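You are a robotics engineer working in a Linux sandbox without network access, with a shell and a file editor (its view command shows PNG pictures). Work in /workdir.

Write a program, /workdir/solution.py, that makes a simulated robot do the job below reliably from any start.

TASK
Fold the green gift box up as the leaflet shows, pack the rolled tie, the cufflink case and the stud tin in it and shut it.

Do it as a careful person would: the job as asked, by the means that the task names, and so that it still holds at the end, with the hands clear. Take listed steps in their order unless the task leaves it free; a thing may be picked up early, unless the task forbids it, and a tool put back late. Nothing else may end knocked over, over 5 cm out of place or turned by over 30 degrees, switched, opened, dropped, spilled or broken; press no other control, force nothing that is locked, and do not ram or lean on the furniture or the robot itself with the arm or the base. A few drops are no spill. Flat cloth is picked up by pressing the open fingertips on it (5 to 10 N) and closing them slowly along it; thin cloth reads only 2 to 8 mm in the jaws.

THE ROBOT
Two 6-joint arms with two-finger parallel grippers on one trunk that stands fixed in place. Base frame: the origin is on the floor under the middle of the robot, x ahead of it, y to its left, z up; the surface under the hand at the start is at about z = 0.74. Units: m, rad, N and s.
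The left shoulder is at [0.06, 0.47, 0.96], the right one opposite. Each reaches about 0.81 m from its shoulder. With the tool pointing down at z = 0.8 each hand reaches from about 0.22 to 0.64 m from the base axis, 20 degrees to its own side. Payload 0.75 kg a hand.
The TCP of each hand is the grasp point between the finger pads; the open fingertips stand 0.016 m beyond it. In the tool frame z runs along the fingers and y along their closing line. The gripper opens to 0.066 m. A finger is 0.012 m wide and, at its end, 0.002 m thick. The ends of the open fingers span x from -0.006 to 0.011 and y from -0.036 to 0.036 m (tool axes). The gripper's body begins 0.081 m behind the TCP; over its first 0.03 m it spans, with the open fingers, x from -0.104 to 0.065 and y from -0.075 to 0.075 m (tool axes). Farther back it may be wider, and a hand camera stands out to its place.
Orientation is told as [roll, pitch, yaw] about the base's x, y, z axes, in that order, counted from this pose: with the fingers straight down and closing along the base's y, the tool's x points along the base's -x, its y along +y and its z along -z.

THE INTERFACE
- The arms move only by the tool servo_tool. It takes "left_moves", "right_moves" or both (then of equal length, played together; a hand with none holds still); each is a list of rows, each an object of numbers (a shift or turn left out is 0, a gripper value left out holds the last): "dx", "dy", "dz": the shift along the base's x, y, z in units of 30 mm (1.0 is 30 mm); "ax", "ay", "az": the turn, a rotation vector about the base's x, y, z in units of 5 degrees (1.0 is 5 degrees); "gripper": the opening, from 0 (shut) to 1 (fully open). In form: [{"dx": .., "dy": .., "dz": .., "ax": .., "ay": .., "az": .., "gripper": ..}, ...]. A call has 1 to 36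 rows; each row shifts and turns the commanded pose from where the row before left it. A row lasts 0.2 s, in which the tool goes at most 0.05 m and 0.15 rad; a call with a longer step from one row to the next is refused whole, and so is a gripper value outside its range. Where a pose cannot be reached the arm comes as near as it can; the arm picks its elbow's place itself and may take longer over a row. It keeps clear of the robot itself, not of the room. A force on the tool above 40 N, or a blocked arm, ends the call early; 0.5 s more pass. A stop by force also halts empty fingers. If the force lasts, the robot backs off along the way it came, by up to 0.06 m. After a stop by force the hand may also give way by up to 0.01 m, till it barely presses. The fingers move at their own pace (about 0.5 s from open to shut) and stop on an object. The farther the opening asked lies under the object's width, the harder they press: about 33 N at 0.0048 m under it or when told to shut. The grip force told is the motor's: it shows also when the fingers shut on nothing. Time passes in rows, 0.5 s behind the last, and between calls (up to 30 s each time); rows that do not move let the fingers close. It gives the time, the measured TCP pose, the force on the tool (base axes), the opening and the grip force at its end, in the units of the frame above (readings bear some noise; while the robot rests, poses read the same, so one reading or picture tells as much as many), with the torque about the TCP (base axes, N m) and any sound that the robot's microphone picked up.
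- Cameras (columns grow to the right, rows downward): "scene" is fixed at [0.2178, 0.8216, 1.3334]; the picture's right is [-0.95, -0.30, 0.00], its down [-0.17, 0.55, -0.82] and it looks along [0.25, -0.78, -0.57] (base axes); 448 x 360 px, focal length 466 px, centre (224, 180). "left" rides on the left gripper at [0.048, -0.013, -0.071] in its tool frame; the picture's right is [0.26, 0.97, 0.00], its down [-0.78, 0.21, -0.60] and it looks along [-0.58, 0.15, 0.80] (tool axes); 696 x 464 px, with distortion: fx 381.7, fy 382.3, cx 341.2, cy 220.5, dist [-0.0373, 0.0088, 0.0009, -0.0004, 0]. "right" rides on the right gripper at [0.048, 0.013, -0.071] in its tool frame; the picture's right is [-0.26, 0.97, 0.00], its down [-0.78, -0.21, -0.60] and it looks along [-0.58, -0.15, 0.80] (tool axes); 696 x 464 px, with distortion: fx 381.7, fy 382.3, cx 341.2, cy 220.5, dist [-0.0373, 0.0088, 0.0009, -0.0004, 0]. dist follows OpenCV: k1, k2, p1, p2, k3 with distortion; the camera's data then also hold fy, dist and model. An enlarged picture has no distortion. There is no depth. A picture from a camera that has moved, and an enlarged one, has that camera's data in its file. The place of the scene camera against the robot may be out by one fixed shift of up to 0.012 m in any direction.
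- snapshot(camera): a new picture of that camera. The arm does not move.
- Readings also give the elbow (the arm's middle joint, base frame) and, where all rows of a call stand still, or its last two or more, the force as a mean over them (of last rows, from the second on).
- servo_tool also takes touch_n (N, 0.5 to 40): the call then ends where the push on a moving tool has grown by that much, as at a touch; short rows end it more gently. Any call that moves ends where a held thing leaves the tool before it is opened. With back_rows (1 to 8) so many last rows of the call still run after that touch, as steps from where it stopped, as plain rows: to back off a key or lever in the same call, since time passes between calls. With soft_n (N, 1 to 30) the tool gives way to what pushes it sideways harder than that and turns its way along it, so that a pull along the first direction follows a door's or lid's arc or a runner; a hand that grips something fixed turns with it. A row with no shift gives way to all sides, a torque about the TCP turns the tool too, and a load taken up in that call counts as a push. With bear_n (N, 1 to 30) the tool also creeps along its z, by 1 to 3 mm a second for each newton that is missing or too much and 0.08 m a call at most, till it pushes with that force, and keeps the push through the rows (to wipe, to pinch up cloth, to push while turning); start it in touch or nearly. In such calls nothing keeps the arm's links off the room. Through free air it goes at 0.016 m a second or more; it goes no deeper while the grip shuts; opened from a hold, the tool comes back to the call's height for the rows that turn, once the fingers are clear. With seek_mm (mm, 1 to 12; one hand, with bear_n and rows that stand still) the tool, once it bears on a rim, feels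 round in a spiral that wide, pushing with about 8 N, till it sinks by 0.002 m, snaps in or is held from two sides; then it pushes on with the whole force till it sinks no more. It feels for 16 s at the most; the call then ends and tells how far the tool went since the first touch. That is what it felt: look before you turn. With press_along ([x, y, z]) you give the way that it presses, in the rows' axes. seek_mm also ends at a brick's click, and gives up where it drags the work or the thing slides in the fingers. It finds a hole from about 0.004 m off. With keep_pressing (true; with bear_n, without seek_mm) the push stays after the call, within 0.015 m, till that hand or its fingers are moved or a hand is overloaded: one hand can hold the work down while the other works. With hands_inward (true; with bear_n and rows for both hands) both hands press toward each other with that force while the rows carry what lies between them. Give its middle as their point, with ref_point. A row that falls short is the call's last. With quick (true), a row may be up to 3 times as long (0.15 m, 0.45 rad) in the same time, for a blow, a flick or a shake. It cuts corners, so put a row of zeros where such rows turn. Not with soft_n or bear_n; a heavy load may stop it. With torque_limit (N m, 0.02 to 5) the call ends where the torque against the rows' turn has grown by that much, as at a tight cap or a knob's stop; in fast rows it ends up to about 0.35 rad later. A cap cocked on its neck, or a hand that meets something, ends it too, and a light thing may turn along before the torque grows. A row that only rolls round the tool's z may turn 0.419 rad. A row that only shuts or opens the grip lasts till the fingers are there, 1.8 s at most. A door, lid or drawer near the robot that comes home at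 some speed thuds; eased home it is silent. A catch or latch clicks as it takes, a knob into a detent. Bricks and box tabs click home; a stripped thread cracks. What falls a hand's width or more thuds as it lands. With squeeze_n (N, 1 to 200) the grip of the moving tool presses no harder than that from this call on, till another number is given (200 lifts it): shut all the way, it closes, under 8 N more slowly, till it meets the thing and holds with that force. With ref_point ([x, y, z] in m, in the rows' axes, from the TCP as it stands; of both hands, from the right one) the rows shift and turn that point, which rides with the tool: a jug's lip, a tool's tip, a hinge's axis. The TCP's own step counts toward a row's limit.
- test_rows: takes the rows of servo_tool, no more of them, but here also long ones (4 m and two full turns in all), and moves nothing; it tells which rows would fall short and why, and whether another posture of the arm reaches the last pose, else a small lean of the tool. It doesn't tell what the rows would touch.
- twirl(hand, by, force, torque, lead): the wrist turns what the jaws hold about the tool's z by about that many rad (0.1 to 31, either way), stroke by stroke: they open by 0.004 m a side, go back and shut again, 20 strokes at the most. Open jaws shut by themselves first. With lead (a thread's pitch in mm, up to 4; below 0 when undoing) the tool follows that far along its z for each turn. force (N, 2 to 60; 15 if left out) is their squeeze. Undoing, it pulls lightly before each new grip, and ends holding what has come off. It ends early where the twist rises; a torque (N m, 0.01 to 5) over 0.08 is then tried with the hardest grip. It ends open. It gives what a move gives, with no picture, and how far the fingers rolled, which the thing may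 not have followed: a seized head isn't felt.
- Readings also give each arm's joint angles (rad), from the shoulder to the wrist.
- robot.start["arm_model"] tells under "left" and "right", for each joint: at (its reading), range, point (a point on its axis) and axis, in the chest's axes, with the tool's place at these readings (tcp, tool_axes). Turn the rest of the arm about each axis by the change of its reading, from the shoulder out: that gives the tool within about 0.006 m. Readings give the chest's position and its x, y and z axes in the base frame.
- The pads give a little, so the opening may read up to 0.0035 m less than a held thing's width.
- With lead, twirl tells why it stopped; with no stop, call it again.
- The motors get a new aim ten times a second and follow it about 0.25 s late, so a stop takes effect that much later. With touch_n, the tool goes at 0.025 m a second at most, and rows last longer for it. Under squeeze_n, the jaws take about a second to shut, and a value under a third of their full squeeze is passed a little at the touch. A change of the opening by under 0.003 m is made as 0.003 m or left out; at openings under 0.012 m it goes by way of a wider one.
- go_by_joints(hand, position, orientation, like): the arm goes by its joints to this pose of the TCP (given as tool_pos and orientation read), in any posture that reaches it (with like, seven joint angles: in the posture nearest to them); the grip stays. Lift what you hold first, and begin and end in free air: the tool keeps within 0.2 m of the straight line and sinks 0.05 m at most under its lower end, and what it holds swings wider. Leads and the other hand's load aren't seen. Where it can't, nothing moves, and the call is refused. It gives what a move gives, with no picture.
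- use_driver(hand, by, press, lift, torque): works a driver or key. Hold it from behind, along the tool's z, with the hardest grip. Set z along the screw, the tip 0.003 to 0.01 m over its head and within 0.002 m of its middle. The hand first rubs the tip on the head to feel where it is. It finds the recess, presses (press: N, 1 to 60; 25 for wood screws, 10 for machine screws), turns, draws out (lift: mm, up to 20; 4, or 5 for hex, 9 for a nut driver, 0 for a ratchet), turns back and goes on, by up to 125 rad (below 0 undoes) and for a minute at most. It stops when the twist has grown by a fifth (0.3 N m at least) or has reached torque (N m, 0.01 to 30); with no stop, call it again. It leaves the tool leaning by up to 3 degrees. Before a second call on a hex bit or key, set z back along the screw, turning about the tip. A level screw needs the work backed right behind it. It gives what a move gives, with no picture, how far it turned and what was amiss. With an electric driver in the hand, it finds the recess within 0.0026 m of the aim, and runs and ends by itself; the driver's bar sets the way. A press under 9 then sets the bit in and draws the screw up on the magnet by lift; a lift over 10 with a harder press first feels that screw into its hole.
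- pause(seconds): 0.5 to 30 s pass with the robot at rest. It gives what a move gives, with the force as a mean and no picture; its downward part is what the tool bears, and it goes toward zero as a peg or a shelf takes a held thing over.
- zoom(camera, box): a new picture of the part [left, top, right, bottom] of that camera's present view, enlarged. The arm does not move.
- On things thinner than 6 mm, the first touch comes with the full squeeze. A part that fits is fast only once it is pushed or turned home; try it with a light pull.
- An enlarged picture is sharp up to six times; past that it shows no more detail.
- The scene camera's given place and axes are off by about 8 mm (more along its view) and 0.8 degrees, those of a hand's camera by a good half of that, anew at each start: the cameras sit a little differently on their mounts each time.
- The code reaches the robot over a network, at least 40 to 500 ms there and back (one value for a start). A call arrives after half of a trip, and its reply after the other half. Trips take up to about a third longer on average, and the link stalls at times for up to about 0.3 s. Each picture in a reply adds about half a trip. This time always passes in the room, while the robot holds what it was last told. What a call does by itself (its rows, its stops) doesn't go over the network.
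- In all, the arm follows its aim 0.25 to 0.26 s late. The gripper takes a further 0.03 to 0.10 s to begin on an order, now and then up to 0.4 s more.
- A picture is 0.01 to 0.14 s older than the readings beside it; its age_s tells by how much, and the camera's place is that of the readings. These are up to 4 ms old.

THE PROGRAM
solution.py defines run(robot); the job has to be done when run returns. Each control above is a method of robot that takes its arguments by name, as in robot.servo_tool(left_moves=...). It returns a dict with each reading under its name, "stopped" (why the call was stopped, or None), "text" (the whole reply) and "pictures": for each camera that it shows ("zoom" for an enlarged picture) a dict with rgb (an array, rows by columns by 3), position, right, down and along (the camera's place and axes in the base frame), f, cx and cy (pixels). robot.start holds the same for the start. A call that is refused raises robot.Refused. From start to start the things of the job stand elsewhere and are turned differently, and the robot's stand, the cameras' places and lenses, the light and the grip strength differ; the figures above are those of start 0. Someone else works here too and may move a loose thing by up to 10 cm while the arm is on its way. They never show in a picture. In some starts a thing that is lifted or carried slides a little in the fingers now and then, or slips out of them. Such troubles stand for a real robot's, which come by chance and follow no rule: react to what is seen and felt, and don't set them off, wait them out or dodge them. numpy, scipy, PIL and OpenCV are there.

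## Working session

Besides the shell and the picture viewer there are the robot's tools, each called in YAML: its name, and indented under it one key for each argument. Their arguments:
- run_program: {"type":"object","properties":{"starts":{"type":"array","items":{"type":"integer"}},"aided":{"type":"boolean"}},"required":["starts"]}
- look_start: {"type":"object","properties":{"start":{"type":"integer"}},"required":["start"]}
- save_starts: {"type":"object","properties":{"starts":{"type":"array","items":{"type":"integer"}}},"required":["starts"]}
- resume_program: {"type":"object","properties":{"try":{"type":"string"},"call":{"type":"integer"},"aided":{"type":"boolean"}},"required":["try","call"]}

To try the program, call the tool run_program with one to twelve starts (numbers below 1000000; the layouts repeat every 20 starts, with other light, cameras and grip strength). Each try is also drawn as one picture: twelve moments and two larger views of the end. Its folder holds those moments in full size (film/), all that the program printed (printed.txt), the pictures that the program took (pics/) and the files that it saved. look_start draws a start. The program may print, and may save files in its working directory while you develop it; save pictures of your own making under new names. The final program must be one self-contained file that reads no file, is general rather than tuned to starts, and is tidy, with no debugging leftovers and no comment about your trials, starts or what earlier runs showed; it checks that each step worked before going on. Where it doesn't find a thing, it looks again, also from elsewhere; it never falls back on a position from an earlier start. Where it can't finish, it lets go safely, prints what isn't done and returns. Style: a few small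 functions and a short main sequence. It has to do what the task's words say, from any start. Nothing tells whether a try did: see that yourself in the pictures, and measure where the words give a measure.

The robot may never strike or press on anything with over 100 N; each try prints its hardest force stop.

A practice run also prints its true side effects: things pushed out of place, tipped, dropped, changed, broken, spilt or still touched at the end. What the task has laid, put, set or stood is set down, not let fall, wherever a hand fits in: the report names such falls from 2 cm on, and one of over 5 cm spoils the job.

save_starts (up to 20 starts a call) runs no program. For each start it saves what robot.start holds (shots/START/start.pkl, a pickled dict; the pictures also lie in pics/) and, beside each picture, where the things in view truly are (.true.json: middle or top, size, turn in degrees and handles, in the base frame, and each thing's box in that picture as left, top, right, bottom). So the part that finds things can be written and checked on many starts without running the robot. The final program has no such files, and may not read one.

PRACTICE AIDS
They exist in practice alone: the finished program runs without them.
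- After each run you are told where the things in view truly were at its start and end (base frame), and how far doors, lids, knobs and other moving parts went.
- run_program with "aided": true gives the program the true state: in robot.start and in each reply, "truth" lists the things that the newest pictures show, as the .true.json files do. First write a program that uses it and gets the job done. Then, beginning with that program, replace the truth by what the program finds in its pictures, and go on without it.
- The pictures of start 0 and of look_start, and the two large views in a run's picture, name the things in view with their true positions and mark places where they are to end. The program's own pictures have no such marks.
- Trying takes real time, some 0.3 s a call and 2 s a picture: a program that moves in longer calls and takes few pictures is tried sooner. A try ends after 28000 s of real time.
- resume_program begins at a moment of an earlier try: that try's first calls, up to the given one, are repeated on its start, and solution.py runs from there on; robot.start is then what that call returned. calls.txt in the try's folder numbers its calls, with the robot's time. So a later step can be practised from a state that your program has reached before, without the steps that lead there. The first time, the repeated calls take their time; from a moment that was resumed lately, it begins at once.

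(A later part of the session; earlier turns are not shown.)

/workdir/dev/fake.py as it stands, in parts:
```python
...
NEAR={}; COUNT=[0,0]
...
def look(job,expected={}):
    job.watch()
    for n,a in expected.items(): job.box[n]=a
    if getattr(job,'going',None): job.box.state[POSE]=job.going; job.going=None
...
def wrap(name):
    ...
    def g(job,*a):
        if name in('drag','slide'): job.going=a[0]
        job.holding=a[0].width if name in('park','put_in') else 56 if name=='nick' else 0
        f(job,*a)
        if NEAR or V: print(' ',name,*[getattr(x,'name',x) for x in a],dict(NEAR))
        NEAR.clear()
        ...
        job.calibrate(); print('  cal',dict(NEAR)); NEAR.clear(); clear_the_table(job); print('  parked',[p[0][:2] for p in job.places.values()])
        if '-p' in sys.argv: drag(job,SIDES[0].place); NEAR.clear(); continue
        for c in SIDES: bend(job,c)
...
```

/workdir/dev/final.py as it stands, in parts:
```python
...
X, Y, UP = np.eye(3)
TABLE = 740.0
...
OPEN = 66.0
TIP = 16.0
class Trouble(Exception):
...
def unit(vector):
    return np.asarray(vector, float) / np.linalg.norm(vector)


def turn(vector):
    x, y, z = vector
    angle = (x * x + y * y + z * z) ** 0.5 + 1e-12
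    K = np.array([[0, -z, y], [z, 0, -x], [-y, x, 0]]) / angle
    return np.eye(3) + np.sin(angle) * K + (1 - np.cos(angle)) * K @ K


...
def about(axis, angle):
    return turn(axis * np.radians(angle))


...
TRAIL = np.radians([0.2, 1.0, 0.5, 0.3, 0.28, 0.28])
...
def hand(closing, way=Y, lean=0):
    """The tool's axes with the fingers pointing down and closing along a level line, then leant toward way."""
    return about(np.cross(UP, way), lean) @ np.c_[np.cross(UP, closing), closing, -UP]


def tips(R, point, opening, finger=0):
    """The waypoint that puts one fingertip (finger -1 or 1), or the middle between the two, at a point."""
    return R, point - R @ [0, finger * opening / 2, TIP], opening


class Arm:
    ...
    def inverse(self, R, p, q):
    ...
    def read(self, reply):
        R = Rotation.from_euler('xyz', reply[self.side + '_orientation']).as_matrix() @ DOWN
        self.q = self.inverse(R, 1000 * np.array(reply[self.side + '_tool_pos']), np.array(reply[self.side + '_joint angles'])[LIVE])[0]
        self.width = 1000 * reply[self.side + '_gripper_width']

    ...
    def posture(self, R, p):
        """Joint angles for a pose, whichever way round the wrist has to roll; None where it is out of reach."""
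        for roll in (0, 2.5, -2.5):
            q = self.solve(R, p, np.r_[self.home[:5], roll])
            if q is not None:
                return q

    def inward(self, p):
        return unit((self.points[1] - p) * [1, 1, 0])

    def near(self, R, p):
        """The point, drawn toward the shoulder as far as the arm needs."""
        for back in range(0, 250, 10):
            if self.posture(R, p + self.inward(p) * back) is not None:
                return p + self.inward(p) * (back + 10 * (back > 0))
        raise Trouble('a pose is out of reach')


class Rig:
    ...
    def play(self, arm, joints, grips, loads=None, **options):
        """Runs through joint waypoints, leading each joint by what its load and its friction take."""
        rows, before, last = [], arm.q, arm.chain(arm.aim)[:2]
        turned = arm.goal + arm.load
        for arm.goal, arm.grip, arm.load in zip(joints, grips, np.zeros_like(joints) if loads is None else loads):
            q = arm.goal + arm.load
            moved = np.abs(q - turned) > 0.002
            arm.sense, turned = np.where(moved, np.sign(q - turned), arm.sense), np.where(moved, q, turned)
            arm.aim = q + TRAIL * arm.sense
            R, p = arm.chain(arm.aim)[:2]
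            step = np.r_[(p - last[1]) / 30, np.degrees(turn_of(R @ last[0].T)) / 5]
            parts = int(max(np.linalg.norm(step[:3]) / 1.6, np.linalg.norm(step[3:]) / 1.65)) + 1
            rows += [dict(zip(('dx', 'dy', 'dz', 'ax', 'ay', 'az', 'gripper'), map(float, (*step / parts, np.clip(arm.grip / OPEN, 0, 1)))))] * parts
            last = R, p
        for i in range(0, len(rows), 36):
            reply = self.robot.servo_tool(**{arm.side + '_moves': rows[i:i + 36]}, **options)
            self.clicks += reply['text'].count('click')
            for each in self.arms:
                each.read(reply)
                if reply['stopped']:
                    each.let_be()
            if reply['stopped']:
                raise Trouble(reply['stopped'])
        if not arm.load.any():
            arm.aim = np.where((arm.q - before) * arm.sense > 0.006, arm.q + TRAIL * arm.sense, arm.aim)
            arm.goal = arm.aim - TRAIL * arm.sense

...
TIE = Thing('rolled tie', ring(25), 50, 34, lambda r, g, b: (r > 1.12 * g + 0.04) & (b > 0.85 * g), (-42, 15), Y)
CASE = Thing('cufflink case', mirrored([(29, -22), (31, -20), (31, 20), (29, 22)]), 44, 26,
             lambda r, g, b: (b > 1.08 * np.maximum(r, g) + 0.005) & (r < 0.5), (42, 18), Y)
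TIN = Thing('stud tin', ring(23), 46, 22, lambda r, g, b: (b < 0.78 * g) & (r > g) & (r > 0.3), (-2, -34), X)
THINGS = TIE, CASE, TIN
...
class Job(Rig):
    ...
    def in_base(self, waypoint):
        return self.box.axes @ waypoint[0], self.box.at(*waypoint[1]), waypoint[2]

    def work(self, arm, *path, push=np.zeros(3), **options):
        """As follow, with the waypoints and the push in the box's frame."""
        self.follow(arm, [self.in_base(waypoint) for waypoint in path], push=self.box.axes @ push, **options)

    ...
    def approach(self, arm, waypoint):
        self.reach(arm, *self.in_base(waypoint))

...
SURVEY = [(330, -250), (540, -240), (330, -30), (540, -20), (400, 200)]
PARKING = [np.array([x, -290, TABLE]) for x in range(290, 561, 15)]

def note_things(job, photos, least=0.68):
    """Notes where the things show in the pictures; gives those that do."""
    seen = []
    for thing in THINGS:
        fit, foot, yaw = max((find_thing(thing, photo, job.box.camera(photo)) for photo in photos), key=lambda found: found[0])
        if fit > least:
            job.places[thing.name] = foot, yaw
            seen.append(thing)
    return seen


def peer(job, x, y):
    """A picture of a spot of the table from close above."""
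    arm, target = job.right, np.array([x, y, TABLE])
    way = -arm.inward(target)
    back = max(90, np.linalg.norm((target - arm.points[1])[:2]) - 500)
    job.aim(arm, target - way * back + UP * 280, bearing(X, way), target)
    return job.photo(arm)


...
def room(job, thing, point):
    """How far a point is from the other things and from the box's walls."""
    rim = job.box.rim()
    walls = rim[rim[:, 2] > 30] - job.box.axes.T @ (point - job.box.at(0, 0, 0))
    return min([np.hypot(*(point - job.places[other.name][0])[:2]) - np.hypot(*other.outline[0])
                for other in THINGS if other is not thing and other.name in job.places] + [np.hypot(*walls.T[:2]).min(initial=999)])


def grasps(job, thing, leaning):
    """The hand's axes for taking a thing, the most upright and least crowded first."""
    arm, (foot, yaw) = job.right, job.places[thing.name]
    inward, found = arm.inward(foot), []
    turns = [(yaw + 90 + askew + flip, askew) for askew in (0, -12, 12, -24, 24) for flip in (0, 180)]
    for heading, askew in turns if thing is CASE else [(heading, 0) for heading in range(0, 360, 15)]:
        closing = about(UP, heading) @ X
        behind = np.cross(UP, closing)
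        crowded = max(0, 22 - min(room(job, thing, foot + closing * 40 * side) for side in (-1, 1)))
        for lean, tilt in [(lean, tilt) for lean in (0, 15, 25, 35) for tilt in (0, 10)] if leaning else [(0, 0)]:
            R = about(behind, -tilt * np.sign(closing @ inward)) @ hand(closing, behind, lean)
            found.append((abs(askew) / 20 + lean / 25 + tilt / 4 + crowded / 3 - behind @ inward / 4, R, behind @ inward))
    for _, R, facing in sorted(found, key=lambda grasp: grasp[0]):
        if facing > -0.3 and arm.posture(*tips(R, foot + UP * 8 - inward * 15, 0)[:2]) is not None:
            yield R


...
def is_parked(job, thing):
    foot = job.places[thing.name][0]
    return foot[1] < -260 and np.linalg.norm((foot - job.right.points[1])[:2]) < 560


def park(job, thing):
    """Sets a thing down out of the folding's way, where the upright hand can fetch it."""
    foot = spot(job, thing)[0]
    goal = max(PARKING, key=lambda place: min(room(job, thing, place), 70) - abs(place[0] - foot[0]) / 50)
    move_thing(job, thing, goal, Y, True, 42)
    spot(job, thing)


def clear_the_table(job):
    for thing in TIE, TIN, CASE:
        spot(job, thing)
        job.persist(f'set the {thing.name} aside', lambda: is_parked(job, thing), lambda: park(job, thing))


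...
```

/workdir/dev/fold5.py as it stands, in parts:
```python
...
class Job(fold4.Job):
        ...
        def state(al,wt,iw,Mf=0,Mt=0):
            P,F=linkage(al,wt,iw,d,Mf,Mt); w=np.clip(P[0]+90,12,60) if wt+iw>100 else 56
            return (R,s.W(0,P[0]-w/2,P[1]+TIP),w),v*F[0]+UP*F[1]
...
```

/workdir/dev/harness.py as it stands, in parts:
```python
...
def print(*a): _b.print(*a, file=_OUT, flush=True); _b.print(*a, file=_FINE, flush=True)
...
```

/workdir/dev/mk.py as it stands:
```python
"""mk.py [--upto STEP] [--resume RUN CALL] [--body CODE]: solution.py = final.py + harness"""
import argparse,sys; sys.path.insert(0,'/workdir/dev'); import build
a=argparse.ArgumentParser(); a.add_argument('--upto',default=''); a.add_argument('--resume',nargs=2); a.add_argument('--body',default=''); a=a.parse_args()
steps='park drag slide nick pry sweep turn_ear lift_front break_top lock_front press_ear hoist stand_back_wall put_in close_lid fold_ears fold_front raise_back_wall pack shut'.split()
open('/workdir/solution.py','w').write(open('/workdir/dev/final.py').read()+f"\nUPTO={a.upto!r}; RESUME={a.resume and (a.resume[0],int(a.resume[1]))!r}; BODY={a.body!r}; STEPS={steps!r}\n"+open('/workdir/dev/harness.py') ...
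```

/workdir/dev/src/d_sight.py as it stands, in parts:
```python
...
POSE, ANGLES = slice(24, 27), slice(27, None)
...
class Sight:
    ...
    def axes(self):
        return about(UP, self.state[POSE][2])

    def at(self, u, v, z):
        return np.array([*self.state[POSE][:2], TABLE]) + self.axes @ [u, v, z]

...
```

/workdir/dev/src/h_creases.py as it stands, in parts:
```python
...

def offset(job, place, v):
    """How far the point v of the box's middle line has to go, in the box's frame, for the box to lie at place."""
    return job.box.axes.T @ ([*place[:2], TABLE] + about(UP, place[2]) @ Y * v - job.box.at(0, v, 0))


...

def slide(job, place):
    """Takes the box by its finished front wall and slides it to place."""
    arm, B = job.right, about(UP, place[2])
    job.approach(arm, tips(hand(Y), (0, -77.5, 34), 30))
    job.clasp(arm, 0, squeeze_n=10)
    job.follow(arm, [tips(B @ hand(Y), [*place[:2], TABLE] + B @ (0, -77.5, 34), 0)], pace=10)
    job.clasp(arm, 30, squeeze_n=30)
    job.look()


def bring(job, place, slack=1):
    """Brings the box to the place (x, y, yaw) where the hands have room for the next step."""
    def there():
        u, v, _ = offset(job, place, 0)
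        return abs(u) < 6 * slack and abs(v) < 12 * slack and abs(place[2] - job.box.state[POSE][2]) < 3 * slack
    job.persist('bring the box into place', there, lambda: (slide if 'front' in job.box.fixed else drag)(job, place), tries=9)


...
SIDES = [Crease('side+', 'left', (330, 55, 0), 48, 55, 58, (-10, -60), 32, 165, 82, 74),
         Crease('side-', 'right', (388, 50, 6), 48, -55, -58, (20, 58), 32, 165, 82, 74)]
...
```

```bash
cd /workdir; python3 - <<'E'
import sys; sys.path.insert(0,'dev'); from ed import sub
s=open('dev/src/h_creases.py').read()
a,b=s.index('def offset('),s.index('def slide(')
s=s[:a]+'''def offset(job, place, u, v):
    """How far a point of the box has to go, in the box's frame, for the box to lie at place."""
    return job.box.axes.T @ ([*place[:2], TABLE] + about(UP, place[2]) @ (u, v, 0) - job.box.at(u, v, 0))


def drags(job, place):
    """Ways to draw the blank nearer to a place, the most useful first: by an end to turn it, else by its middle."""
    box = job.box
    middle = 20 if max(box['back ear-'], box['back ear+']) > 20 else 55
    ends = sorted((230, -130) if box['front'] < 5 else (230,), key=lambda v: -abs(offset(job, place, 0, v)[0]))
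    twist = abs(offset(job, place, 0, 230)[0] - offset(job, place, 0, -130)[0])
    for v in [middle] + ends if twist < max(15, np.linalg.norm(offset(job, place, 0, middle)) / 2) else ends + [middle]:
        spot = np.array([np.clip(275 - box.at(0, v, 0)[0], 0, 48), v, 4.5])
        shift = offset(job, place, *spot[:2]) * 1.07
        trailing = turn(UP * -0.8 * shift[0] * (v - 65) / ((v - 65) ** 2 + 167 ** 2))
        for lean in 15, 28:
            for arm in sorted(job.arms, key=lambda arm: -arm.sign * box.at(*spot + shift / 2)[1]):
                R = hand(X * arm.sign, Y * arm.sign, lean)
                path = tips(R, spot, OPEN), tips(trailing @ R, spot + shift, OPEN)
                if box.at(*spot)[0] > 262 and all(arm.reaches(*job.in_base(waypoint)[:2]) for waypoint in path):
                    yield arm, path, unit(shift)


def drag(job, place):
    """Presses the open fingertips on the blank and draws it along."""
    for arm, (start, end), way in drags(job, place):
        job.approach(arm, (start[0], start[1] + UP * 8, OPEN))
        job.work(arm, start, pace=3, push=-UP * 18)
        job.work(arm, start, end, push=way * 12 - UP * 18)
        return job.look()
    raise Trouble('the box is out of reach')


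'''+s[b:]
s=s.replace("offset(job, place, 0)\n","offset(job, place, 0, 0)\n")
open('dev/src/h_creases.py','w').write(s)
sub('b','''    def near(self''','''    def reaches(self, R, p):
        return self.posture(R, p - self.inward(p) * 15) is not None

    def near(self''','''        if not arm.load.any():
            arm.aim = np.where''','''        if np.abs(arm.aim - arm.q).max() > 0.3:
            arm.aim = arm.inverse(*last, arm.q)[0]
            arm.goal = arm.aim - TRAIL * arm.sense - arm.load
        elif not arm.load.any():
            arm.aim = np.where''')
sub('g',"arm.posture(*tips(R, foot + UP * 8 - inward * 15, 0)[:2]) is not None","arm.reaches(*tips(R, foot + UP * 8, 0)[:2])",
'''    foot = job.places[thing.name][0]
    return foot[1] < -260 and np.linalg.norm((foot - job.right.points[1])[:2]) < 560
''','''    return job.places[thing.name][0][1] < -260 and stretch(job, job.places[thing.name][0]) < 560
''',"np.linalg.norm((target - arm.points[1])[:2]) - 500","stretch(job, target) - 500",
'''def peer(''','''def stretch(job, point):
    return np.hypot(*(point - job.right.points[1])[:2])


def peer(''',
"    goal = max(PARKING, key","    free = [place for place in PARKING if place[0] > 345 or stretch(job, foot) < 560]\n    goal = max(free, key",
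'''    for thing in TIE, TIN, CASE:
        spot(job, thing)
''','''    for thing in THINGS:
        if thing.name not in job.places:
            spot(job, thing)
    for thing in sorted(THINGS, key=lambda thing: -stretch(job, job.places[thing.name][0])):
''')
sub('dev/fake.py',"if name in('drag','slide'): job.going=a[0]","""if name=='slide': job.going=a[0]
        if name=='drag':
            arm,(p0,p1),way=next(drags(job,a[0])); sp=p0[1]+p0[0][:,2]*TIP; sh=(p1[1]+p1[0][:,2]*TIP-sp)*.93; v=sp[1]
            yaw=job.box.state[POSE][2]+np.degrees(-0.7*sh[0]*(v-65)/((v-65)**2+167**2)); job.going=(*(job.box.at(*sp+sh)-about(UP,yaw)@sp)[:2],yaw); job.nd=getattr(job,'nd','')+f' {arm.side[0]}{v:.0f}'""",
"drag(job,SIDES[0].place); NEAR.clear(); continue","bring(job,SIDES[0].place); bring(job,SIDES[1].place); print('  drags',job.nd); continue")
E
python3 dev/fake.py -p $(seq 0 19) | sed 's/np.str_//g; s/array//g' | grep -v "cal {}" | grep -v "^  park .*leaf': (.*, ('[a-z0-9]*'))}$" | tr '\n' ' ' | sed 's/start/\nstart/g; s/  */ /g'
```

```text
start 0 parked [([ 440., -290.]), ([ 560., -290.]), ([ 290., -290.])] drag (330, 55, 0) {'l-leaf': (14, ('finger'))} drag (330, 55, 0) {'l-plate': (11, ('rail'))} drags l-130 l230 r-130 r-130 l230 
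start 1 parked [([ 455., -290.]), ([ 560., -290.]), ([ 350., -290.])] drags l55 r-130 
start 2 parked [([ 545., -290.]), ([ 425., -290.]), ([ 305., -290.])] drag (330, 55, 0) {'l-leaf': (-63, ('finger'))} drags l230 r-130 r-130 
start 3 parked [([ 560., -290.]), ([ 425., -290.]), ([ 320., -290.])] drags l55 r-130 l230 
start 4 parked [([ 500., -290.]), ([ 365., -290.]), ([ 290., -290.])] drags l55 r-130 l55 
start 5 parked [([ 395., -290.]), ([ 290., -290.]), ([ 500., -290.])] drags l55 r-130 l230 
start 6 JUMP right [0. 0. 0.1 0.2 0.1 0.3] parked [([ 410., -290.]), ([ 560., -290.]), ([ 305., -290.])] drag (330, 55, 0) {'l-leaf': (2, ('finger'))} drags l55 r-130 
start 7 parked [([ 545., -290.]), ([ 365., -290.]), ([ 455., -290.])] drag (330, 55, 0) {'l-plate': (-1, ('rail'))} drags l230 r-130 l230 r-130 l230 
start 8 park stud tin {'r-plate': (19, ('rail'))} parked [([ 440., -290.]), ([ 290., -290.]), ([ 545., -290.])] drag (330, 55, 0) {'r-plate': (8, ('rail'))} drags r-130 r-130 
start 9 JUMP right [0. 0. 0.1 0.2 0.1 0.3] parked [([ 440., -290.]), ([ 560., -290.]), ([ 335., -290.])] drag (330, 55, 0) {'l-leaf': (8, ('finger'))} drags l55 r-130 l230 r-130 
start 10 parked [([ 560., -290.]), ([ 305., -290.]), ([ 474., -268.])] drag (330, 55, 0) {'l-plate': (7, ('rail'))} drags l230 r-130 r-130 l230 
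start 11 parked [([ 515., -290.]), ([ 305., -290.]), ([ 410., -290.])] drag (330, 55, 0) {'l-plate': (20, ('rail'))} drags l55 r-130 
start 12 parked [([ 395., -290.]), ([ 515., -290.]), ([ 455., -290.])] drag (330, 55, 0) {'l-leaf': (-106, ('finger'))} TROUBLE could not bring the box into place [1070, 9893] 
start 13 parked [([ 290., -290.]), ([ 530., -290.]), ([ 410., -290.])] drags l55 r-130 l230 r-130 
start 14 parked [([ 400., -277.]), ([ 305., -290.]), ([ 530., -290.])] drags l55 r-130 l230 l55 r-130 l230 
start 15 parked [([ 290., -290.]), ([ 440., -290.]), ([ 560., -290.])] drags l55 r-130 l230 r-130 
start 16 parked [([ 393., -344.]), ([ 560., -290.]), ([ 305., -290.])] drag (330, 55, 0) {'l-leaf': (-6, ('finger'))} drags l-130 l230 l55 r-130 l230 
start 17 parked [([ 515., -290.]), ([ 380., -290.]), ([ 290., -290.])] drag (330, 55, 0) {'l-leaf': (-66, ('finger'))} drags l230 r-130 r-130 
start 18 parked [([ 572., -323.]), ([ 317., -360.]), ([ 470., -290.])] drags l230 r-130 l230 
start 19 parked [([ 530., -290.]), ([ 411., -302.]), ([ 290., -290.])] drags r-130 l230 r-130 /workdir/dev/final.py:24: RuntimeWarning: invalid value encountered in divide
  return np.asarray(vector, float) / np.linalg.norm(vector)
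```

```bash
cd /workdir; python3 - <<'E'
import sys; sys.path.insert(0,'dev'); from ed import sub
sub('h',"np.clip(275 - box.at(0, v, 0)[0], 0, 48)","np.clip(290 - box.at(0, v, 0)[0], 0, 75)","box.at(*spot)[0] > 262 and ","")
sub('g','''    foot = spot(job, thing)[0]
    free = [place for place in PARKING if place[0] > 345 or stretch(job, foot) < 560]
    goal = max(free, key=lambda place: min(room(job, thing, place), 70) - abs(place[0] - foot[0]) / 50)
''','''    spot(job, thing)
    goal = max(PARKING, key=lambda place: min(room(job, thing, place), 62) + place[0] / 100)
''',"range(290, 561, 15)","range(290, 551, 10)")
sub('dev/fake.py',"job.nd=getattr(job,'nd','')+f' {arm.side[0]}{v:.0f}'","job.nd=getattr(job,'nd','')+f' {arm.side[0]}{v:.0f}'; V and print(job.nd,np.array(job.going))")
E
python3 dev/fake.py -p -v 12 2>&1 | head -30
```

```text
start 12
  cal {}
  park cufflink case {'r-leaf': (-3, np.str_('finger'))}
  park rolled tie {'r-leaf': (-69, np.str_('d405'))}
  park stud tin {}
  parked [array([ 450., -290.]), array([ 550., -290.]), array([ 360., -290.])]
 l230 [247.1  71.7 -21.4]
  drag (330, 55, 0) {'l-leaf': (-106, np.str_('finger'))}
 l230 r-130 [344.8  62.8  -6.6]
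  drag (330, 55, 0) {'r-plate': (3, np.str_('rail'))}
 l230 r-130 l230 [323.   55.1  -1.8]
  drag (330, 55, 0) {}
 l230 r-130 l230 l55 [328.3  55.   -1.7]
  drag (330, 55, 0) {}
 l230 r-130 l230 l55 r-130 [384.5  49.7   7.4]
  drag (388, 50, 6) {}
  drags  l230 r-130 l230 l55 r-130
```

```bash
cd /workdir; python3 - <<'E'
import sys; sys.path.insert(0,'dev'); from ed import sub
s=open('dev/src/h_creases.py').read()
a,b=s.index('def drags('),s.index('def drag(')
s=s[:a]+'''def drags(job, place):
    """Ways to draw the blank nearer to a place, the most useful first; drawn by an end, it swivels like a trailer."""
    box, ends, options = job.box, np.array([230, -130]), []
    across, along, _ = np.array([offset(job, place, 0, v) for v in ends]).T
    for v in [230, 20 if max(box['back ear-'], box['back ear+']) > 20 else 55] + [-130] * int(box['front'] < 5):
        swivel = 0.7 * (v - 65) / ((v - 65) ** 2 + 167 ** 2)
        gain = 1 + swivel * (ends - v)
        shift = np.array([gain @ across / (gain @ gain), along.mean(), 0])
        options.append((np.linalg.norm(across - gain * shift[0]), v, 1.06 * shift, turn(-UP * swivel * shift[0])))
    for _, v, shift, trailing in sorted(options, key=lambda option: option[0]):
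        spot = np.array([np.clip(290 - box.at(0, v, 0)[0], 0, 75), v, 4.5])
        for lean in 15, 28:
            for arm in sorted(job.arms, key=lambda arm: -arm.sign * box.at(*spot + shift / 2)[1]):
                R = hand(X * arm.sign, Y * arm.sign, lean)
                path = tips(R, spot, OPEN), tips(trailing @ R, spot + shift, OPEN)
                if all(arm.reaches(*job.in_base(waypoint)[:2]) for waypoint in path):
                    yield arm, path, unit(shift)


'''+s[b:]
open('dev/src/h_creases.py','w').write(s)
sub('dev/fake.py',"V and print(job.nd,np.array(job.going))","job.nd+='(%d)'%min((np.array([*job.going[:2],0])+about(UP,yaw)@[0,v,0])[0] for v in (-130,230))")
E
python3 dev/fake.py -p $(seq 0 19) | sed 's/np.str_//g; s/array//g' | grep -v "cal {}" | grep -v "leaf': ([-0-9]*, ('[a-z0-9]*'))}$" | tr '\n' ' ' | sed 's/start/\nstart/g; s/  */ /g; s/, -290.//g; s/[][]//g'
```

```text
start 0 parked ( 450.), ( 550.), ( 360.) drag (330, 55, 0) {'l-plate': (24, ('rail'))} drags l-130(267) l230(317) r-130(309) l230(327) l55(373) r-130(375) 
start 1 parked ( 550.), ( 370.), ( 460.) drags r-130(329) r-130(349) 
start 2 parked ( 360.), ( 550.), ( 450.) drags l230(301) r-130(324) l230(321) r-130(353) 
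start 3 parked ( 550.), ( 370.), ( 460.) drags l55(325) l55(376) r-130(379) l230(365) 
start 4 parked ( 520.), ( 390.), ( 290.) drags l55(317) r-130(315) l55(370) 
start 5 parked ( 460.), ( 370.), ( 550.) drags l55(326) r-130(345) l230(361) 
start 6 JUMP right 0. 0.1 0.1 0.2 0.1 0.3 parked ( 360.), ( 550.), ( 450.) drags l55(323) r-130(360) 
start 7 parked ( 550.), ( 460.), ( 360.) drag (330, 55, 0) {'l-plate': (16, ('rail'))} drags l230(302) r-130(290) l230(324) r-130(319) l55(373) r-130(375) 
start 8 park stud tin {'r-plate': (19, ('rail'))} parked ( 550.), ( 370.), ( 460.) drag (330, 55, 0) {'r-plate': (22, ('rail'))} drags r-130(323) l55(329) r-130(348) 
start 9 JUMP right 0. 0. 0.1 0.3 0.1 0.3 parked ( 450.), ( 550.), ( 360.) drags l55(306) l230(300) r-130(325) r-130(363) 
start 10 parked ( 390.), ( 300.), ( 474., -268.) drag (330, 55, 0) {'l-plate': (23, ('rail'))} drags l230(321) r-130(319) l55(373) r-130(375) 
start 11 parked ( 550.), ( 370.), ( 460.) drags l55(328) r-130(348) 
start 12 parked ( 450.), ( 550.), ( 360.) drag (330, 55, 0) {'r-plate': (15, ('rail'))} drags l230(221) r-130(303) l230(296) r-130(325) l230(321) r-130(353) 
start 13 parked ( 360.), ( 550.), ( 450.) drags l230(330) r-130(349) 
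start 14 parked ( 400., -277.), ( 310.), ( 550.) drags l-130(326) l230(321) r-130(353) 
start 15 parked ( 360.), ( 460.), ( 550.) drags l230(329) l55(376) r-130(378) 
start 16 parked ( 393., -344.), ( 320.), ( 550.) drags l-130(298) l230(323) r-130(319) l55(372) 
start 17 parked ( 530.), ( 410.), ( 310.) drags l230(310) r-130(324) l230(320) r-130(353) 
start 18 parked ( 572., -323.), ( 317., -360.), ( 490.) drags l230(331) r-130(348) 
start 19 parked ( 550.), ( 411., -302.), ( 310.) drags r-130(327) l230(322) r-130(352) 
```

```bash
cd /workdir; python3 dev/mk.py
```

```text
(no output)
```

run_program:
  starts: [3,6,12,18]
  aided: true

```text
start 3: the program ran to its end; ended at 674 s after 300 calls; force stops 2, the hardest at 40 N; side effects: none; picture: runs/068_start3/film.png
truly, at the start (base frame, m): green gift box middle [0.305, 0.193, 0.741], turned 1.0 degrees; rolled tie middle [0.569, -0.054, 0.757], turned -89.0 degrees; green gift box inside top [0.305, 0.195, 0.743], turned 1.0 degrees; cufflink case middle [0.326, -0.167, 0.753], turned 67.0 degrees; stud tin middle [0.325, -0.07, 0.751], turned 80.0 degrees; box leaflet middle [0.602, 0.266, 0.873], turned -87.0 degrees; green gift box right back ear middle [0.419, 0.3, 0.741], turned to 0.0 degrees (shut 90.0, open 0.0); green gift box right lid wing middle [0.408, 0.404, 0.741], turned to 0.0 degrees (shut 90.0, open 0.0); green gift box right side middle [0.421, 0.194, 0.741], turned to 0.0 degrees (shut 90.0, open 0.0); green gift box back wall middle [0.304, 0.299, 0.741], turned to -0.0 degrees (shut 90.0, open 0.0); green gift box lid middle [0.302, 0.399, 0.741], turned to 0.0 degrees (shut 90.0, open 0.0); green gift box right front ear middle [0.422, 0.087, 0.741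], turned to -0.0 degrees (shut 90.0, open 0.0); green gift box lid flap middle [0.301, 0.495, 0.741], turned to 0.0 degrees (shut 90.0, open 0.0); green gift box front wall middle [0.306, 0.087, 0.741], turned to -0.0 degrees (shut 90.0, open 0.0); green gift box left back ear middle [0.188, 0.297, 0.741], turned to 0.0 degrees (shut 90.0, open 0.0); green gift box inner wall middle [0.307, 0.033, 0.741], turned to 0.0 degrees (shut 90.0, open 0.0)
truly, at the end (base frame, m): green gift box middle [0.326, 0.049, 0.742], turned 1.0 degrees; rolled tie middle [0.551, -0.287, 0.757], turned -134.0 degrees; green gift box inside top [0.326, 0.051, 0.743], turned 1.0 degrees; cufflink case middle [0.368, -0.291, 0.753], turned 0.0 degrees; stud tin middle [0.459, -0.289, 0.751], turned 12.0 degrees; green gift box front wall middle [0.328, -0.057, 0.742], turned to 0.0 degrees (shut 90.0, open 0.0); green gift box wall top middle [0.329, -0.084, 0.742], turned to -0.2 degrees (shut 90.0, open 0.0); green gift box left front ear middle [0.213, -0.06, 0.742], turned to 0.0 degrees (shut 90.0, open 0.0); green gift box inner wall middle [0.329, -0.111, 0.742], turned to 0.2 degrees (shut 90.0, open 0.0); green gift box left lid wing middle [0.218, 0.257, 0.742], turned to 0.1 degrees (shut 90.0, open 0.0); green gift box lid middle [0.323, 0.255, 0.741], turned to 0.0 degrees (shut 90.0, open 0.0); green gift box lid flap middle [0.321, 0.351, 0.742], turned to 0.1 degrees (shut 90.0, open 0.0); green gift box left side middle [0.211, 0.047, 0.742], turned to 0.0 degrees (shut 90.0, open 0.0); green gift box back wall middle [0.325, 0.155, 0.742], turned to -0.0 degrees (shut 90.0, open 0.0); green gift box left back ear middle [0.209, 0.153, 0.742], turned to 0.2 degrees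 (shut 90.0, open 0.0); green gift box right lid wing middle [0.428, 0.26, 0.742], turned to 0.1 degrees (shut 90.0, open 0.0)
truly, parts that move: green gift box right back ear turns from 90 (shut) to 0 (open) degrees: 0 at the start, 0 to 0.3 on the way, 0.3 at the end; green gift box right lid wing turns from 90 (shut) to 0 (open) degrees: 0 at the start, 0 to 0.1 on the way, 0.1 at the end; green gift box right side turns from 90 (shut) to 0 (open) degrees: 0 at the start, 0 to 3.8 on the way, 3.8 at the end; green gift box back wall turns from 90 (shut) to 0 (open) degrees: -0 at the start, -0 to 0.1 on the way, -0 at the end; green gift box lid turns from 90 (shut) to 0 (open) degrees: 0 at the start, -0.1 to 0 on the way, 0 at the end; green gift box right front ear turns from 90 (shut) to 0 (open) degrees: -0 at the start, -0 to -0 on the way, 0 at the end; green gift box lid flap turns from 90 (shut) to 0 (open) degrees: 0 at the start, 0 to 0.1 on the way, 0.1 at the end; green gift box front wall turns from 90 (shut) to 0 (open) degrees: -0 at the start, -0 to 0.2 on the way, 0 at the end

start 6: the program ran to its end; ended at 1551 s after 602 calls; force stops 7, the hardest at 40 N; side effects: none; picture: runs/068_start6/film.png
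truly, at the start (base frame, m): green gift box middle [0.473, 0.122, 0.741], turned -1.0 degrees; rolled tie middle [0.324, -0.146, 0.757], turned -1.0 degrees; green gift box inside top [0.473, 0.123, 0.743], turned -1.0 degrees; cufflink case middle [0.642, -0.108, 0.753], turned 80.0 degrees; stud tin middle [0.308, -0.042, 0.751], turned 98.0 degrees; green gift box left side middle [0.357, 0.123, 0.741], turned to 0.0 degrees (shut 90.0, open 0.0); green gift box left back ear middle [0.359, 0.228, 0.741], turned to 0.0 degrees (shut 90.0, open 0.0); green gift box left front ear middle [0.356, 0.016, 0.741], turned to -0.0 degrees (shut 90.0, open 0.0); green gift box back wall middle [0.474, 0.227, 0.741], turned to -0.0 degrees (shut 90.0, open 0.0); green gift box inner wall middle [0.471, -0.038, 0.741], turned to 0.0 degrees (shut 90.0, open 0.0); green gift box front wall middle [0.471, 0.016, 0.741], turned to -0.0 degrees (shut 90.0, open 0.0); green gift box wall top middle [0.471, -0.012, 0.741], turned to -0.0 degrees (shut 90.0, open 0.0); green gift box left lid wing middle [0.37, 0.332, 0.741], turned to 0.0 degrees (shut 90.0, open 0.0); green gift box lid middle [0.476, 0.328, 0.741], turned to 0.0 degrees (shut 90.0, open 0.0); green gift box right side middle [0.588, 0.12, 0.741], turned to 0.0 degrees (shut 90.0, open 0.0); green gift box right back ear middle [0.59, 0.225, 0.741], turned to 0.0 degrees (shut 90.0, open 0.0)
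truly, at the end (base frame, m): green gift box middle [0.323, 0.007, 0.742], turned -5.0 degrees; rolled tie middle [0.362, -0.295, 0.757], turned -47.0 degrees; green gift box inside top [0.323, 0.009, 0.743], turned -5.0 degrees; cufflink case middle [0.565, -0.289, 0.753], turned 20.0 degrees; stud tin middle [0.458, -0.297, 0.751], turned 36.0 degrees; green gift box lid flap middle [0.349, 0.309, 0.742], turned to 0.1 degrees (shut 90.0, open 0.0); green gift box right lid wing middle [0.446, 0.207, 0.742], turned to 0.1 degrees (shut 90.0, open 0.0); green gift box lid middle [0.341, 0.213, 0.741], turned to -0.0 degrees (shut 90.0, open 0.0); green gift box wall top middle [0.311, -0.125, 0.742], turned to 0.0 degrees (shut 90.0, open 0.0); green gift box front wall middle [0.314, -0.098, 0.742], turned to 0.1 degrees (shut 90.0, open 0.0); green gift box inner wall middle [0.309, -0.152, 0.742], turned to 0.0 degrees (shut 90.0, open 0.0); green gift box right back ear middle [0.447, 0.102, 0.742], turned to 0.1 degrees (shut 90.0, open 0.0); green gift box left lid wing middle [0.236, 0.225, 0.742], turned to 0.1 degrees (shut 90.0, open 0.0); green gift box left front ear middle [0.198, -0.09, 0.742], turned to 0.0 degrees (shut 90.0, open 0.0); box leaflet middle [0.76, 0.228, 0.873], turned -75.0 degrees; green gift box back wall middle [0.332, 0.113, 0.742], turned to 0.0 degrees (shut 90.0, open 0.0)
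truly, parts that move: green gift box left side turns from 90 (shut) to 0 (open) degrees: 0 at the start, 0 to 0.1 on the way, 0.1 at the end; green gift box left back ear turns from 90 (shut) to 0 (open) degrees: 0 at the start, 0 to 0.1 on the way, 0.1 at the end; green gift box left front ear turns from 90 (shut) to 0 (open) degrees: -0 at the start, -0 to -0 on the way, 0 at the end; green gift box back wall turns from 90 (shut) to 0 (open) degrees: -0 at the start, -0 to 0.1 on the way, 0 at the end; green gift box inner wall turns from 90 (shut) to 0 (open) degrees: 0 at the start, 0 to 0 on the way, 0 at the end; green gift box front wall turns from 90 (shut) to 0 (open) degrees: -0 at the start, -0 to 0.1 on the way, 0.1 at the end; green gift box wall top turns from 90 (shut) to 0 (open) degrees: -0 at the start, -0 to -0 on the way, 0 at the end; green gift box left lid wing turns from 90 (shut) to 0 (open) degrees: 0 at the start, 0 to 0.1 on the way, 0.1 at the end

start 12: the program ran to its end; ended at 696 s after 327 calls; force stops 0; side effects: none; picture: runs/068_start12/film.png
truly, at the start (base frame, m): green gift box middle [0.432, 0.249, 0.741], turned -34.0 degrees; rolled tie middle [0.535, -0.144, 0.757], turned 32.0 degrees; green gift box inside top [0.433, 0.25, 0.743], turned -34.0 degrees; cufflink case middle [0.521, 0.031, 0.753], turned -154.0 degrees; stud tin middle [0.383, -0.005, 0.751], turned 47.0 degrees; green gift box back wall middle [0.491, 0.337, 0.741], turned to -0.0 degrees (shut 90.0, open 0.0); green gift box left back ear middle [0.395, 0.401, 0.741], turned to 0.0 degrees (shut 90.0, open 0.0); green gift box lid middle [0.548, 0.42, 0.741], turned to 0.0 degrees (shut 90.0, open 0.0); green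 gift box left side middle [0.336, 0.314, 0.741], turned to 0.0 degrees (shut 90.0, open 0.0); green gift box left lid wing middle [0.462, 0.482, 0.741], turned to 0.0 degrees (shut 90.0, open 0.0); green gift box inner wall middle [0.343, 0.116, 0.741], turned to 0.0 degrees (shut 90.0, open 0.0); green gift box right back ear middle [0.587, 0.272, 0.741], turned to 0.0 degrees (shut 90.0, open 0.0); green gift box right side middle [0.528, 0.184, 0.741], turned to 0.0 degrees (shut 90.0, open 0.0); green gift box right front ear middle [0.468, 0.095, 0.741], turned to -0.0 degrees (shut 90.0, open 0.0); green gift box wall top middle [0.358, 0.139, 0.741], turned to -0.0 degrees (shut 90.0, open 0.0); green gift box right lid wing middle [0.637, 0.363, 0.741], turned to 0.0 degrees (shut 90.0, open 0.0)
truly, at the end (base frame, m): green gift box middle [0.332, 0.053, 0.742], turned 1.0 degrees; rolled tie middle [0.439, -0.291, 0.757], turned 2.0 degrees; green gift box inside top [0.332, 0.055, 0.743], turned 1.0 degrees; cufflink case middle [0.542, -0.291, 0.753], turned 177.0 degrees; stud tin middle [0.34, -0.291, 0.751], turned -12.0 degrees; green gift box left front ear middle [0.218, -0.055, 0.742], turned to 0.0 degrees (shut 90.0, open 0.0); green gift box wall top middle [0.333, -0.08, 0.742], turned to -0.1 degrees (shut 90.0, open 0.0); green gift box front wall middle [0.333, -0.053, 0.742], turned to 0.2 degrees (shut 90.0, open 0.0); green gift box inner wall middle [0.334, -0.107, 0.742], turned to 0.1 degrees (shut 90.0, open 0.0); green gift box left lid wing middle [0.224, 0.261, 0.742], turned to 0.1 degrees (shut 90.0, open 0.0); green gift box lid middle [0.329, 0.26, 0.741], turned to 0.0 degrees (shut 90.0, open 0.0); green gift box lid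 flap middle [0.328, 0.356, 0.742], turned to 0.1 degrees (shut 90.0, open 0.0); green gift box left side middle [0.216, 0.052, 0.742], turned to 0.1 degrees (shut 90.0, open 0.0); green gift box back wall middle [0.331, 0.159, 0.742], turned to -0.0 degrees (shut 90.0, open 0.0); green gift box left back ear middle [0.215, 0.157, 0.742], turned to 0.1 degrees (shut 90.0, open 0.0); green gift box right lid wing middle [0.435, 0.264, 0.742], turned to 0.1 degrees (shut 90.0, open 0.0)
truly, parts that move: green gift box back wall turns from 90 (shut) to 0 (open) degrees: -0 at the start, -0 to -0 on the way, -0 at the end; green gift box left back ear turns from 90 (shut) to 0 (open) degrees: 0 at the start, 0 to 0.1 on the way, 0.1 at the end; green gift box lid turns from 90 (shut) to 0 (open) degrees: 0 at the start, -0.1 to 0 on the way, 0 at the end; green gift box left side turns from 90 (shut) to 0 (open) degrees: 0 at the start, 0 to 0.1 on the way, 0.1 at the end; green gift box left lid wing turns from 90 (shut) to 0 (open) degrees: 0 at the start, 0 to 0.1 on the way, 0.1 at the end; green gift box inner wall turns from 90 (shut) to 0 (open) degrees: 0 at the start, 0 to 0.3 on the way, 0.1 at the end; green gift box right back ear turns from 90 (shut) to 0 (open) degrees: 0 at the start, 0 to 0 on the way, 0 at the end; green gift box right side turns from 90 (shut) to 0 (open) degrees: 0 at the start, 0 to 3.6 on the way, 0.1 at the end

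start 18: the program ran to its end; ended at 596 s after 258 calls; force stops 0; side effects: none; picture: runs/068_start18/film.png
truly, at the start (base frame, m): green gift box middle [0.387, 0.006, 0.741], turned -13.0 degrees; rolled tie middle [0.572, -0.323, 0.757], turned 171.0 degrees; green gift box inside top [0.387, 0.007, 0.743], turned -13.0 degrees; cufflink case middle [0.317, -0.36, 0.753], turned 135.0 degrees; stud tin middle [0.565, -0.128, 0.751], turned -126.0 degrees; green gift box left side middle [0.274, 0.033, 0.741], turned to 0.0 degrees (shut 90.0, open 0.0); green gift box left front ear middle [0.25, -0.072, 0.741], turned to -0.0 degrees (shut 90.0, open 0.0); green gift box left back ear middle [0.299, 0.135, 0.741], turned to 0.0 degrees (shut 90.0, open 0.0); green gift box inner wall middle [0.35, -0.15, 0.741], turned to 0.0 degrees (shut 90.0, open 0.0); green gift box front wall middle [0.362, -0.097, 0.741], turned to -0.0 degrees (shut 90.0, open 0.0); green gift box back wall middle [0.411, 0.109, 0.741], turned to -0.0 degrees (shut 90.0, open 0.0); green gift box wall top middle [0.356, -0.124, 0.741], turned to -0.0 degrees (shut 90.0, open 0.0); green gift box right side middle [0.499, -0.021, 0.741], turned to 0.0 degrees (shut 90.0, open 0.0); green gift box left lid wing middle [0.333, 0.234, 0.741], turned to 0.0 degrees (shut 90.0, open 0.0); green gift box right front ear middle [0.474, -0.125, 0.741], turned to -0.0 degrees (shut 90.0, open 0.0); green gift box lid middle [0.434, 0.207, 0.741], turned to 0.0 degrees (shut 90.0, open 0.0)
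truly, at the end (base frame, m): green gift box middle [0.323, 0.051, 0.742], turned 0.0 degrees; rolled tie middle [0.572, -0.323, 0.757], turned 171.0 degrees; green gift box inside top [0.323, 0.053, 0.743], turned 0.0 degrees; cufflink case middle [0.317, -0.36, 0.753], turned 135.0 degrees; stud tin middle [0.484, -0.291, 0.751], turned -156.0 degrees; green gift box front wall middle [0.323, -0.055, 0.742], turned to 0.0 degrees (shut 90.0, open 0.0); green gift box wall top middle [0.323, -0.082, 0.742], turned to -0.1 degrees (shut 90.0, open 0.0); green gift box left front ear middle [0.207, -0.056, 0.742], turned to 0.1 degrees (shut 90.0, open 0.0); green gift box inner wall middle [0.323, -0.109, 0.742], turned to 0.1 degrees (shut 90.0, open 0.0); green gift box left lid wing middle [0.218, 0.26, 0.742], turned to 0.1 degrees (shut 90.0, open 0.0); green gift box lid middle [0.323, 0.257, 0.741], turned to 0.0 degrees (shut 90.0, open 0.0); green gift box lid flap middle [0.323, 0.353, 0.742], turned to 0.1 degrees (shut 90.0, open 0.0); green gift box left side middle [0.207, 0.051, 0.742], turned to 0.1 degrees (shut 90.0, open 0.0); green gift box back wall middle [0.323, 0.157, 0.742], turned to -0.0 degrees (shut 90.0, open 0.0); green gift box left back ear middle [0.208, 0.156, 0.742], turned to 0.0 degrees (shut 90.0, open 0.0); green gift box right front ear middle [0.438, -0.057, 0.743], turned to 0.0 degrees (shut 90.0, open 0.0)
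truly, parts that move: green gift box left side turns from 90 (shut) to 0 (open) degrees: 0 at the start, 0 to 0.1 on the way, 0.1 at the end; green gift box left front ear turns from 90 (shut) to 0 (open) degrees: -0 at the start, -0 to 0.1 on the way, 0.1 at the end; green gift box left back ear turns from 90 (shut) to 0 (open) degrees: 0 at the start, 0 to 0 on the way, 0 at the end; green gift box inner wall turns from 90 (shut) to 0 (open) degrees: 0 at the start, 0 to 0.4 on the way, 0.1 at the end; green gift box front wall turns from 90 (shut) to 0 (open) degrees: -0 at the start, -0.1 to 0.1 on the way, 0 at the end; green gift box back wall turns from 90 (shut) to 0 (open) degrees: -0 at the start, -0 to -0 on the way, -0 at the end; green gift box wall top turns from 90 (shut) to 0 (open) degrees: -0 at the start, -0.2 to -0 on the way, -0.1 at the end; green gift box right side turns from 90 (shut) to 0 (open) degrees: 0 at the start, 0 to 3.4 on the way, 3.3 at the end
```

```bash
cd /workdir; wc -l runs/068*/out.txt; cat runs/068_start18/out.txt | sed 's/  */ /g' | cut -c1-200 | head -120
```

```text
   44 runs/068_start12/out.txt
   30 runs/068_start18/out.txt
   46 runs/068_start3/out.txt
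  241 runs/068_start6/out.txt
  361 total
 calibrated [27] err [ 1. 0.2 -0.1] | [387. 6. -13.] | 
 offsets [-0.2 -0. 0. 0.4 -0.3 1.5] [ 1.1 0.3 -0.2 -3. -0.4 -1.9] eye [ 4.8 0.1 -1.9] [-0.2 1.3 11.2] sd [0.08, 0.12, 0.13, 0.05, 0.08, 0.41, 0.08, 0.13, 0.15, 0.06, 0.09, 0.42]
park stud tin t=70
 spot stud tin [30] [ 567.3 -127.3] 0 err [2.3 0.7] z 0.751 tilt 0
 spot stud tin [42] [ 486.1 -290.7] 0 err [2.1 0.3] z 0.751 tilt 0
 look 0.92 [46] err [ 1.3 0.2 -0.1] | [387. 6. -13.] | 
drag (330, 55, 0) t=110
 look 0.92 [56] err [0.8 0.6 0.4] | [331. 64. 1.] | 
nick side+ t=133
 look 0.82 [73] err [ 0.5 -0.2 0.5] | [316. 61. 2.] s+=3 | s+~49
sweep side+ t=175
 look 0.83 [99] err [0.7 0.5 0.3] | [315. 59. 2.] s+=3 | s+~50 fe+~-5 be+~-12
drag (330, 55, 0) t=235
 look 0.84 [109] err [0.6 0.5 0. ] | [326. 52. 1.] s+=3 | s+~55 fe+~-4 be+~-13
sweep side+ t=255
 look 0.86 [134] err [0.6 0.3 0. ] | [326. 52. 1.] s+=3 | s+~52 fe+~-5 be+~-11
sweep side+ t=314
 look 0.85 [160] err [ 0.9 0.5 -0.1] | [325. 50. 1.] s+=3 | s+~52 be+~-12
sweep side+ t=374
 look 0.85 [186] err [ 0.5 -0.2 -0.2] | [325. 50. 1.] s+=3 | s+~52 be+~-11
sweep side+ t=435
 look 0.85 [212] err [0.8 0.2 0.5] | [323. 45. 0.] s+=3 | s+~52 fe+~-4 be+~-12
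drag (330, 55, 0) t=496
 look 0.86 [222] err [1.1 0.1 0.6] | [335. 55. 0.] s+=3 | s+~57 fe+~-5 be+~-12
drag (330, 55, 0) t=515
 look 0.86 [232] err [1.3 0. 0.3] | [323. 52. 0.] s+=3 | s+~51 fe+~-5 be+~-12
sweep side+ t=535
 look 0.85 [258] err [1.1 0.1 0.2] | [323. 51. 0.] s+=3 | s+~52 fe+~-4 be+~-11
The job is not finished: could not bend the side+ panel
END t=595 calls 258 wall 448 from 01:24:27 cpu 21 [323. 51. 0.] s+=3 [('rolled tie', [0.572, -0.323, 0.757]), ('cufflink case', [0.317, -0.36, 0.753]), ('stud tin', [0.484, -0.291, 0.751])]
```

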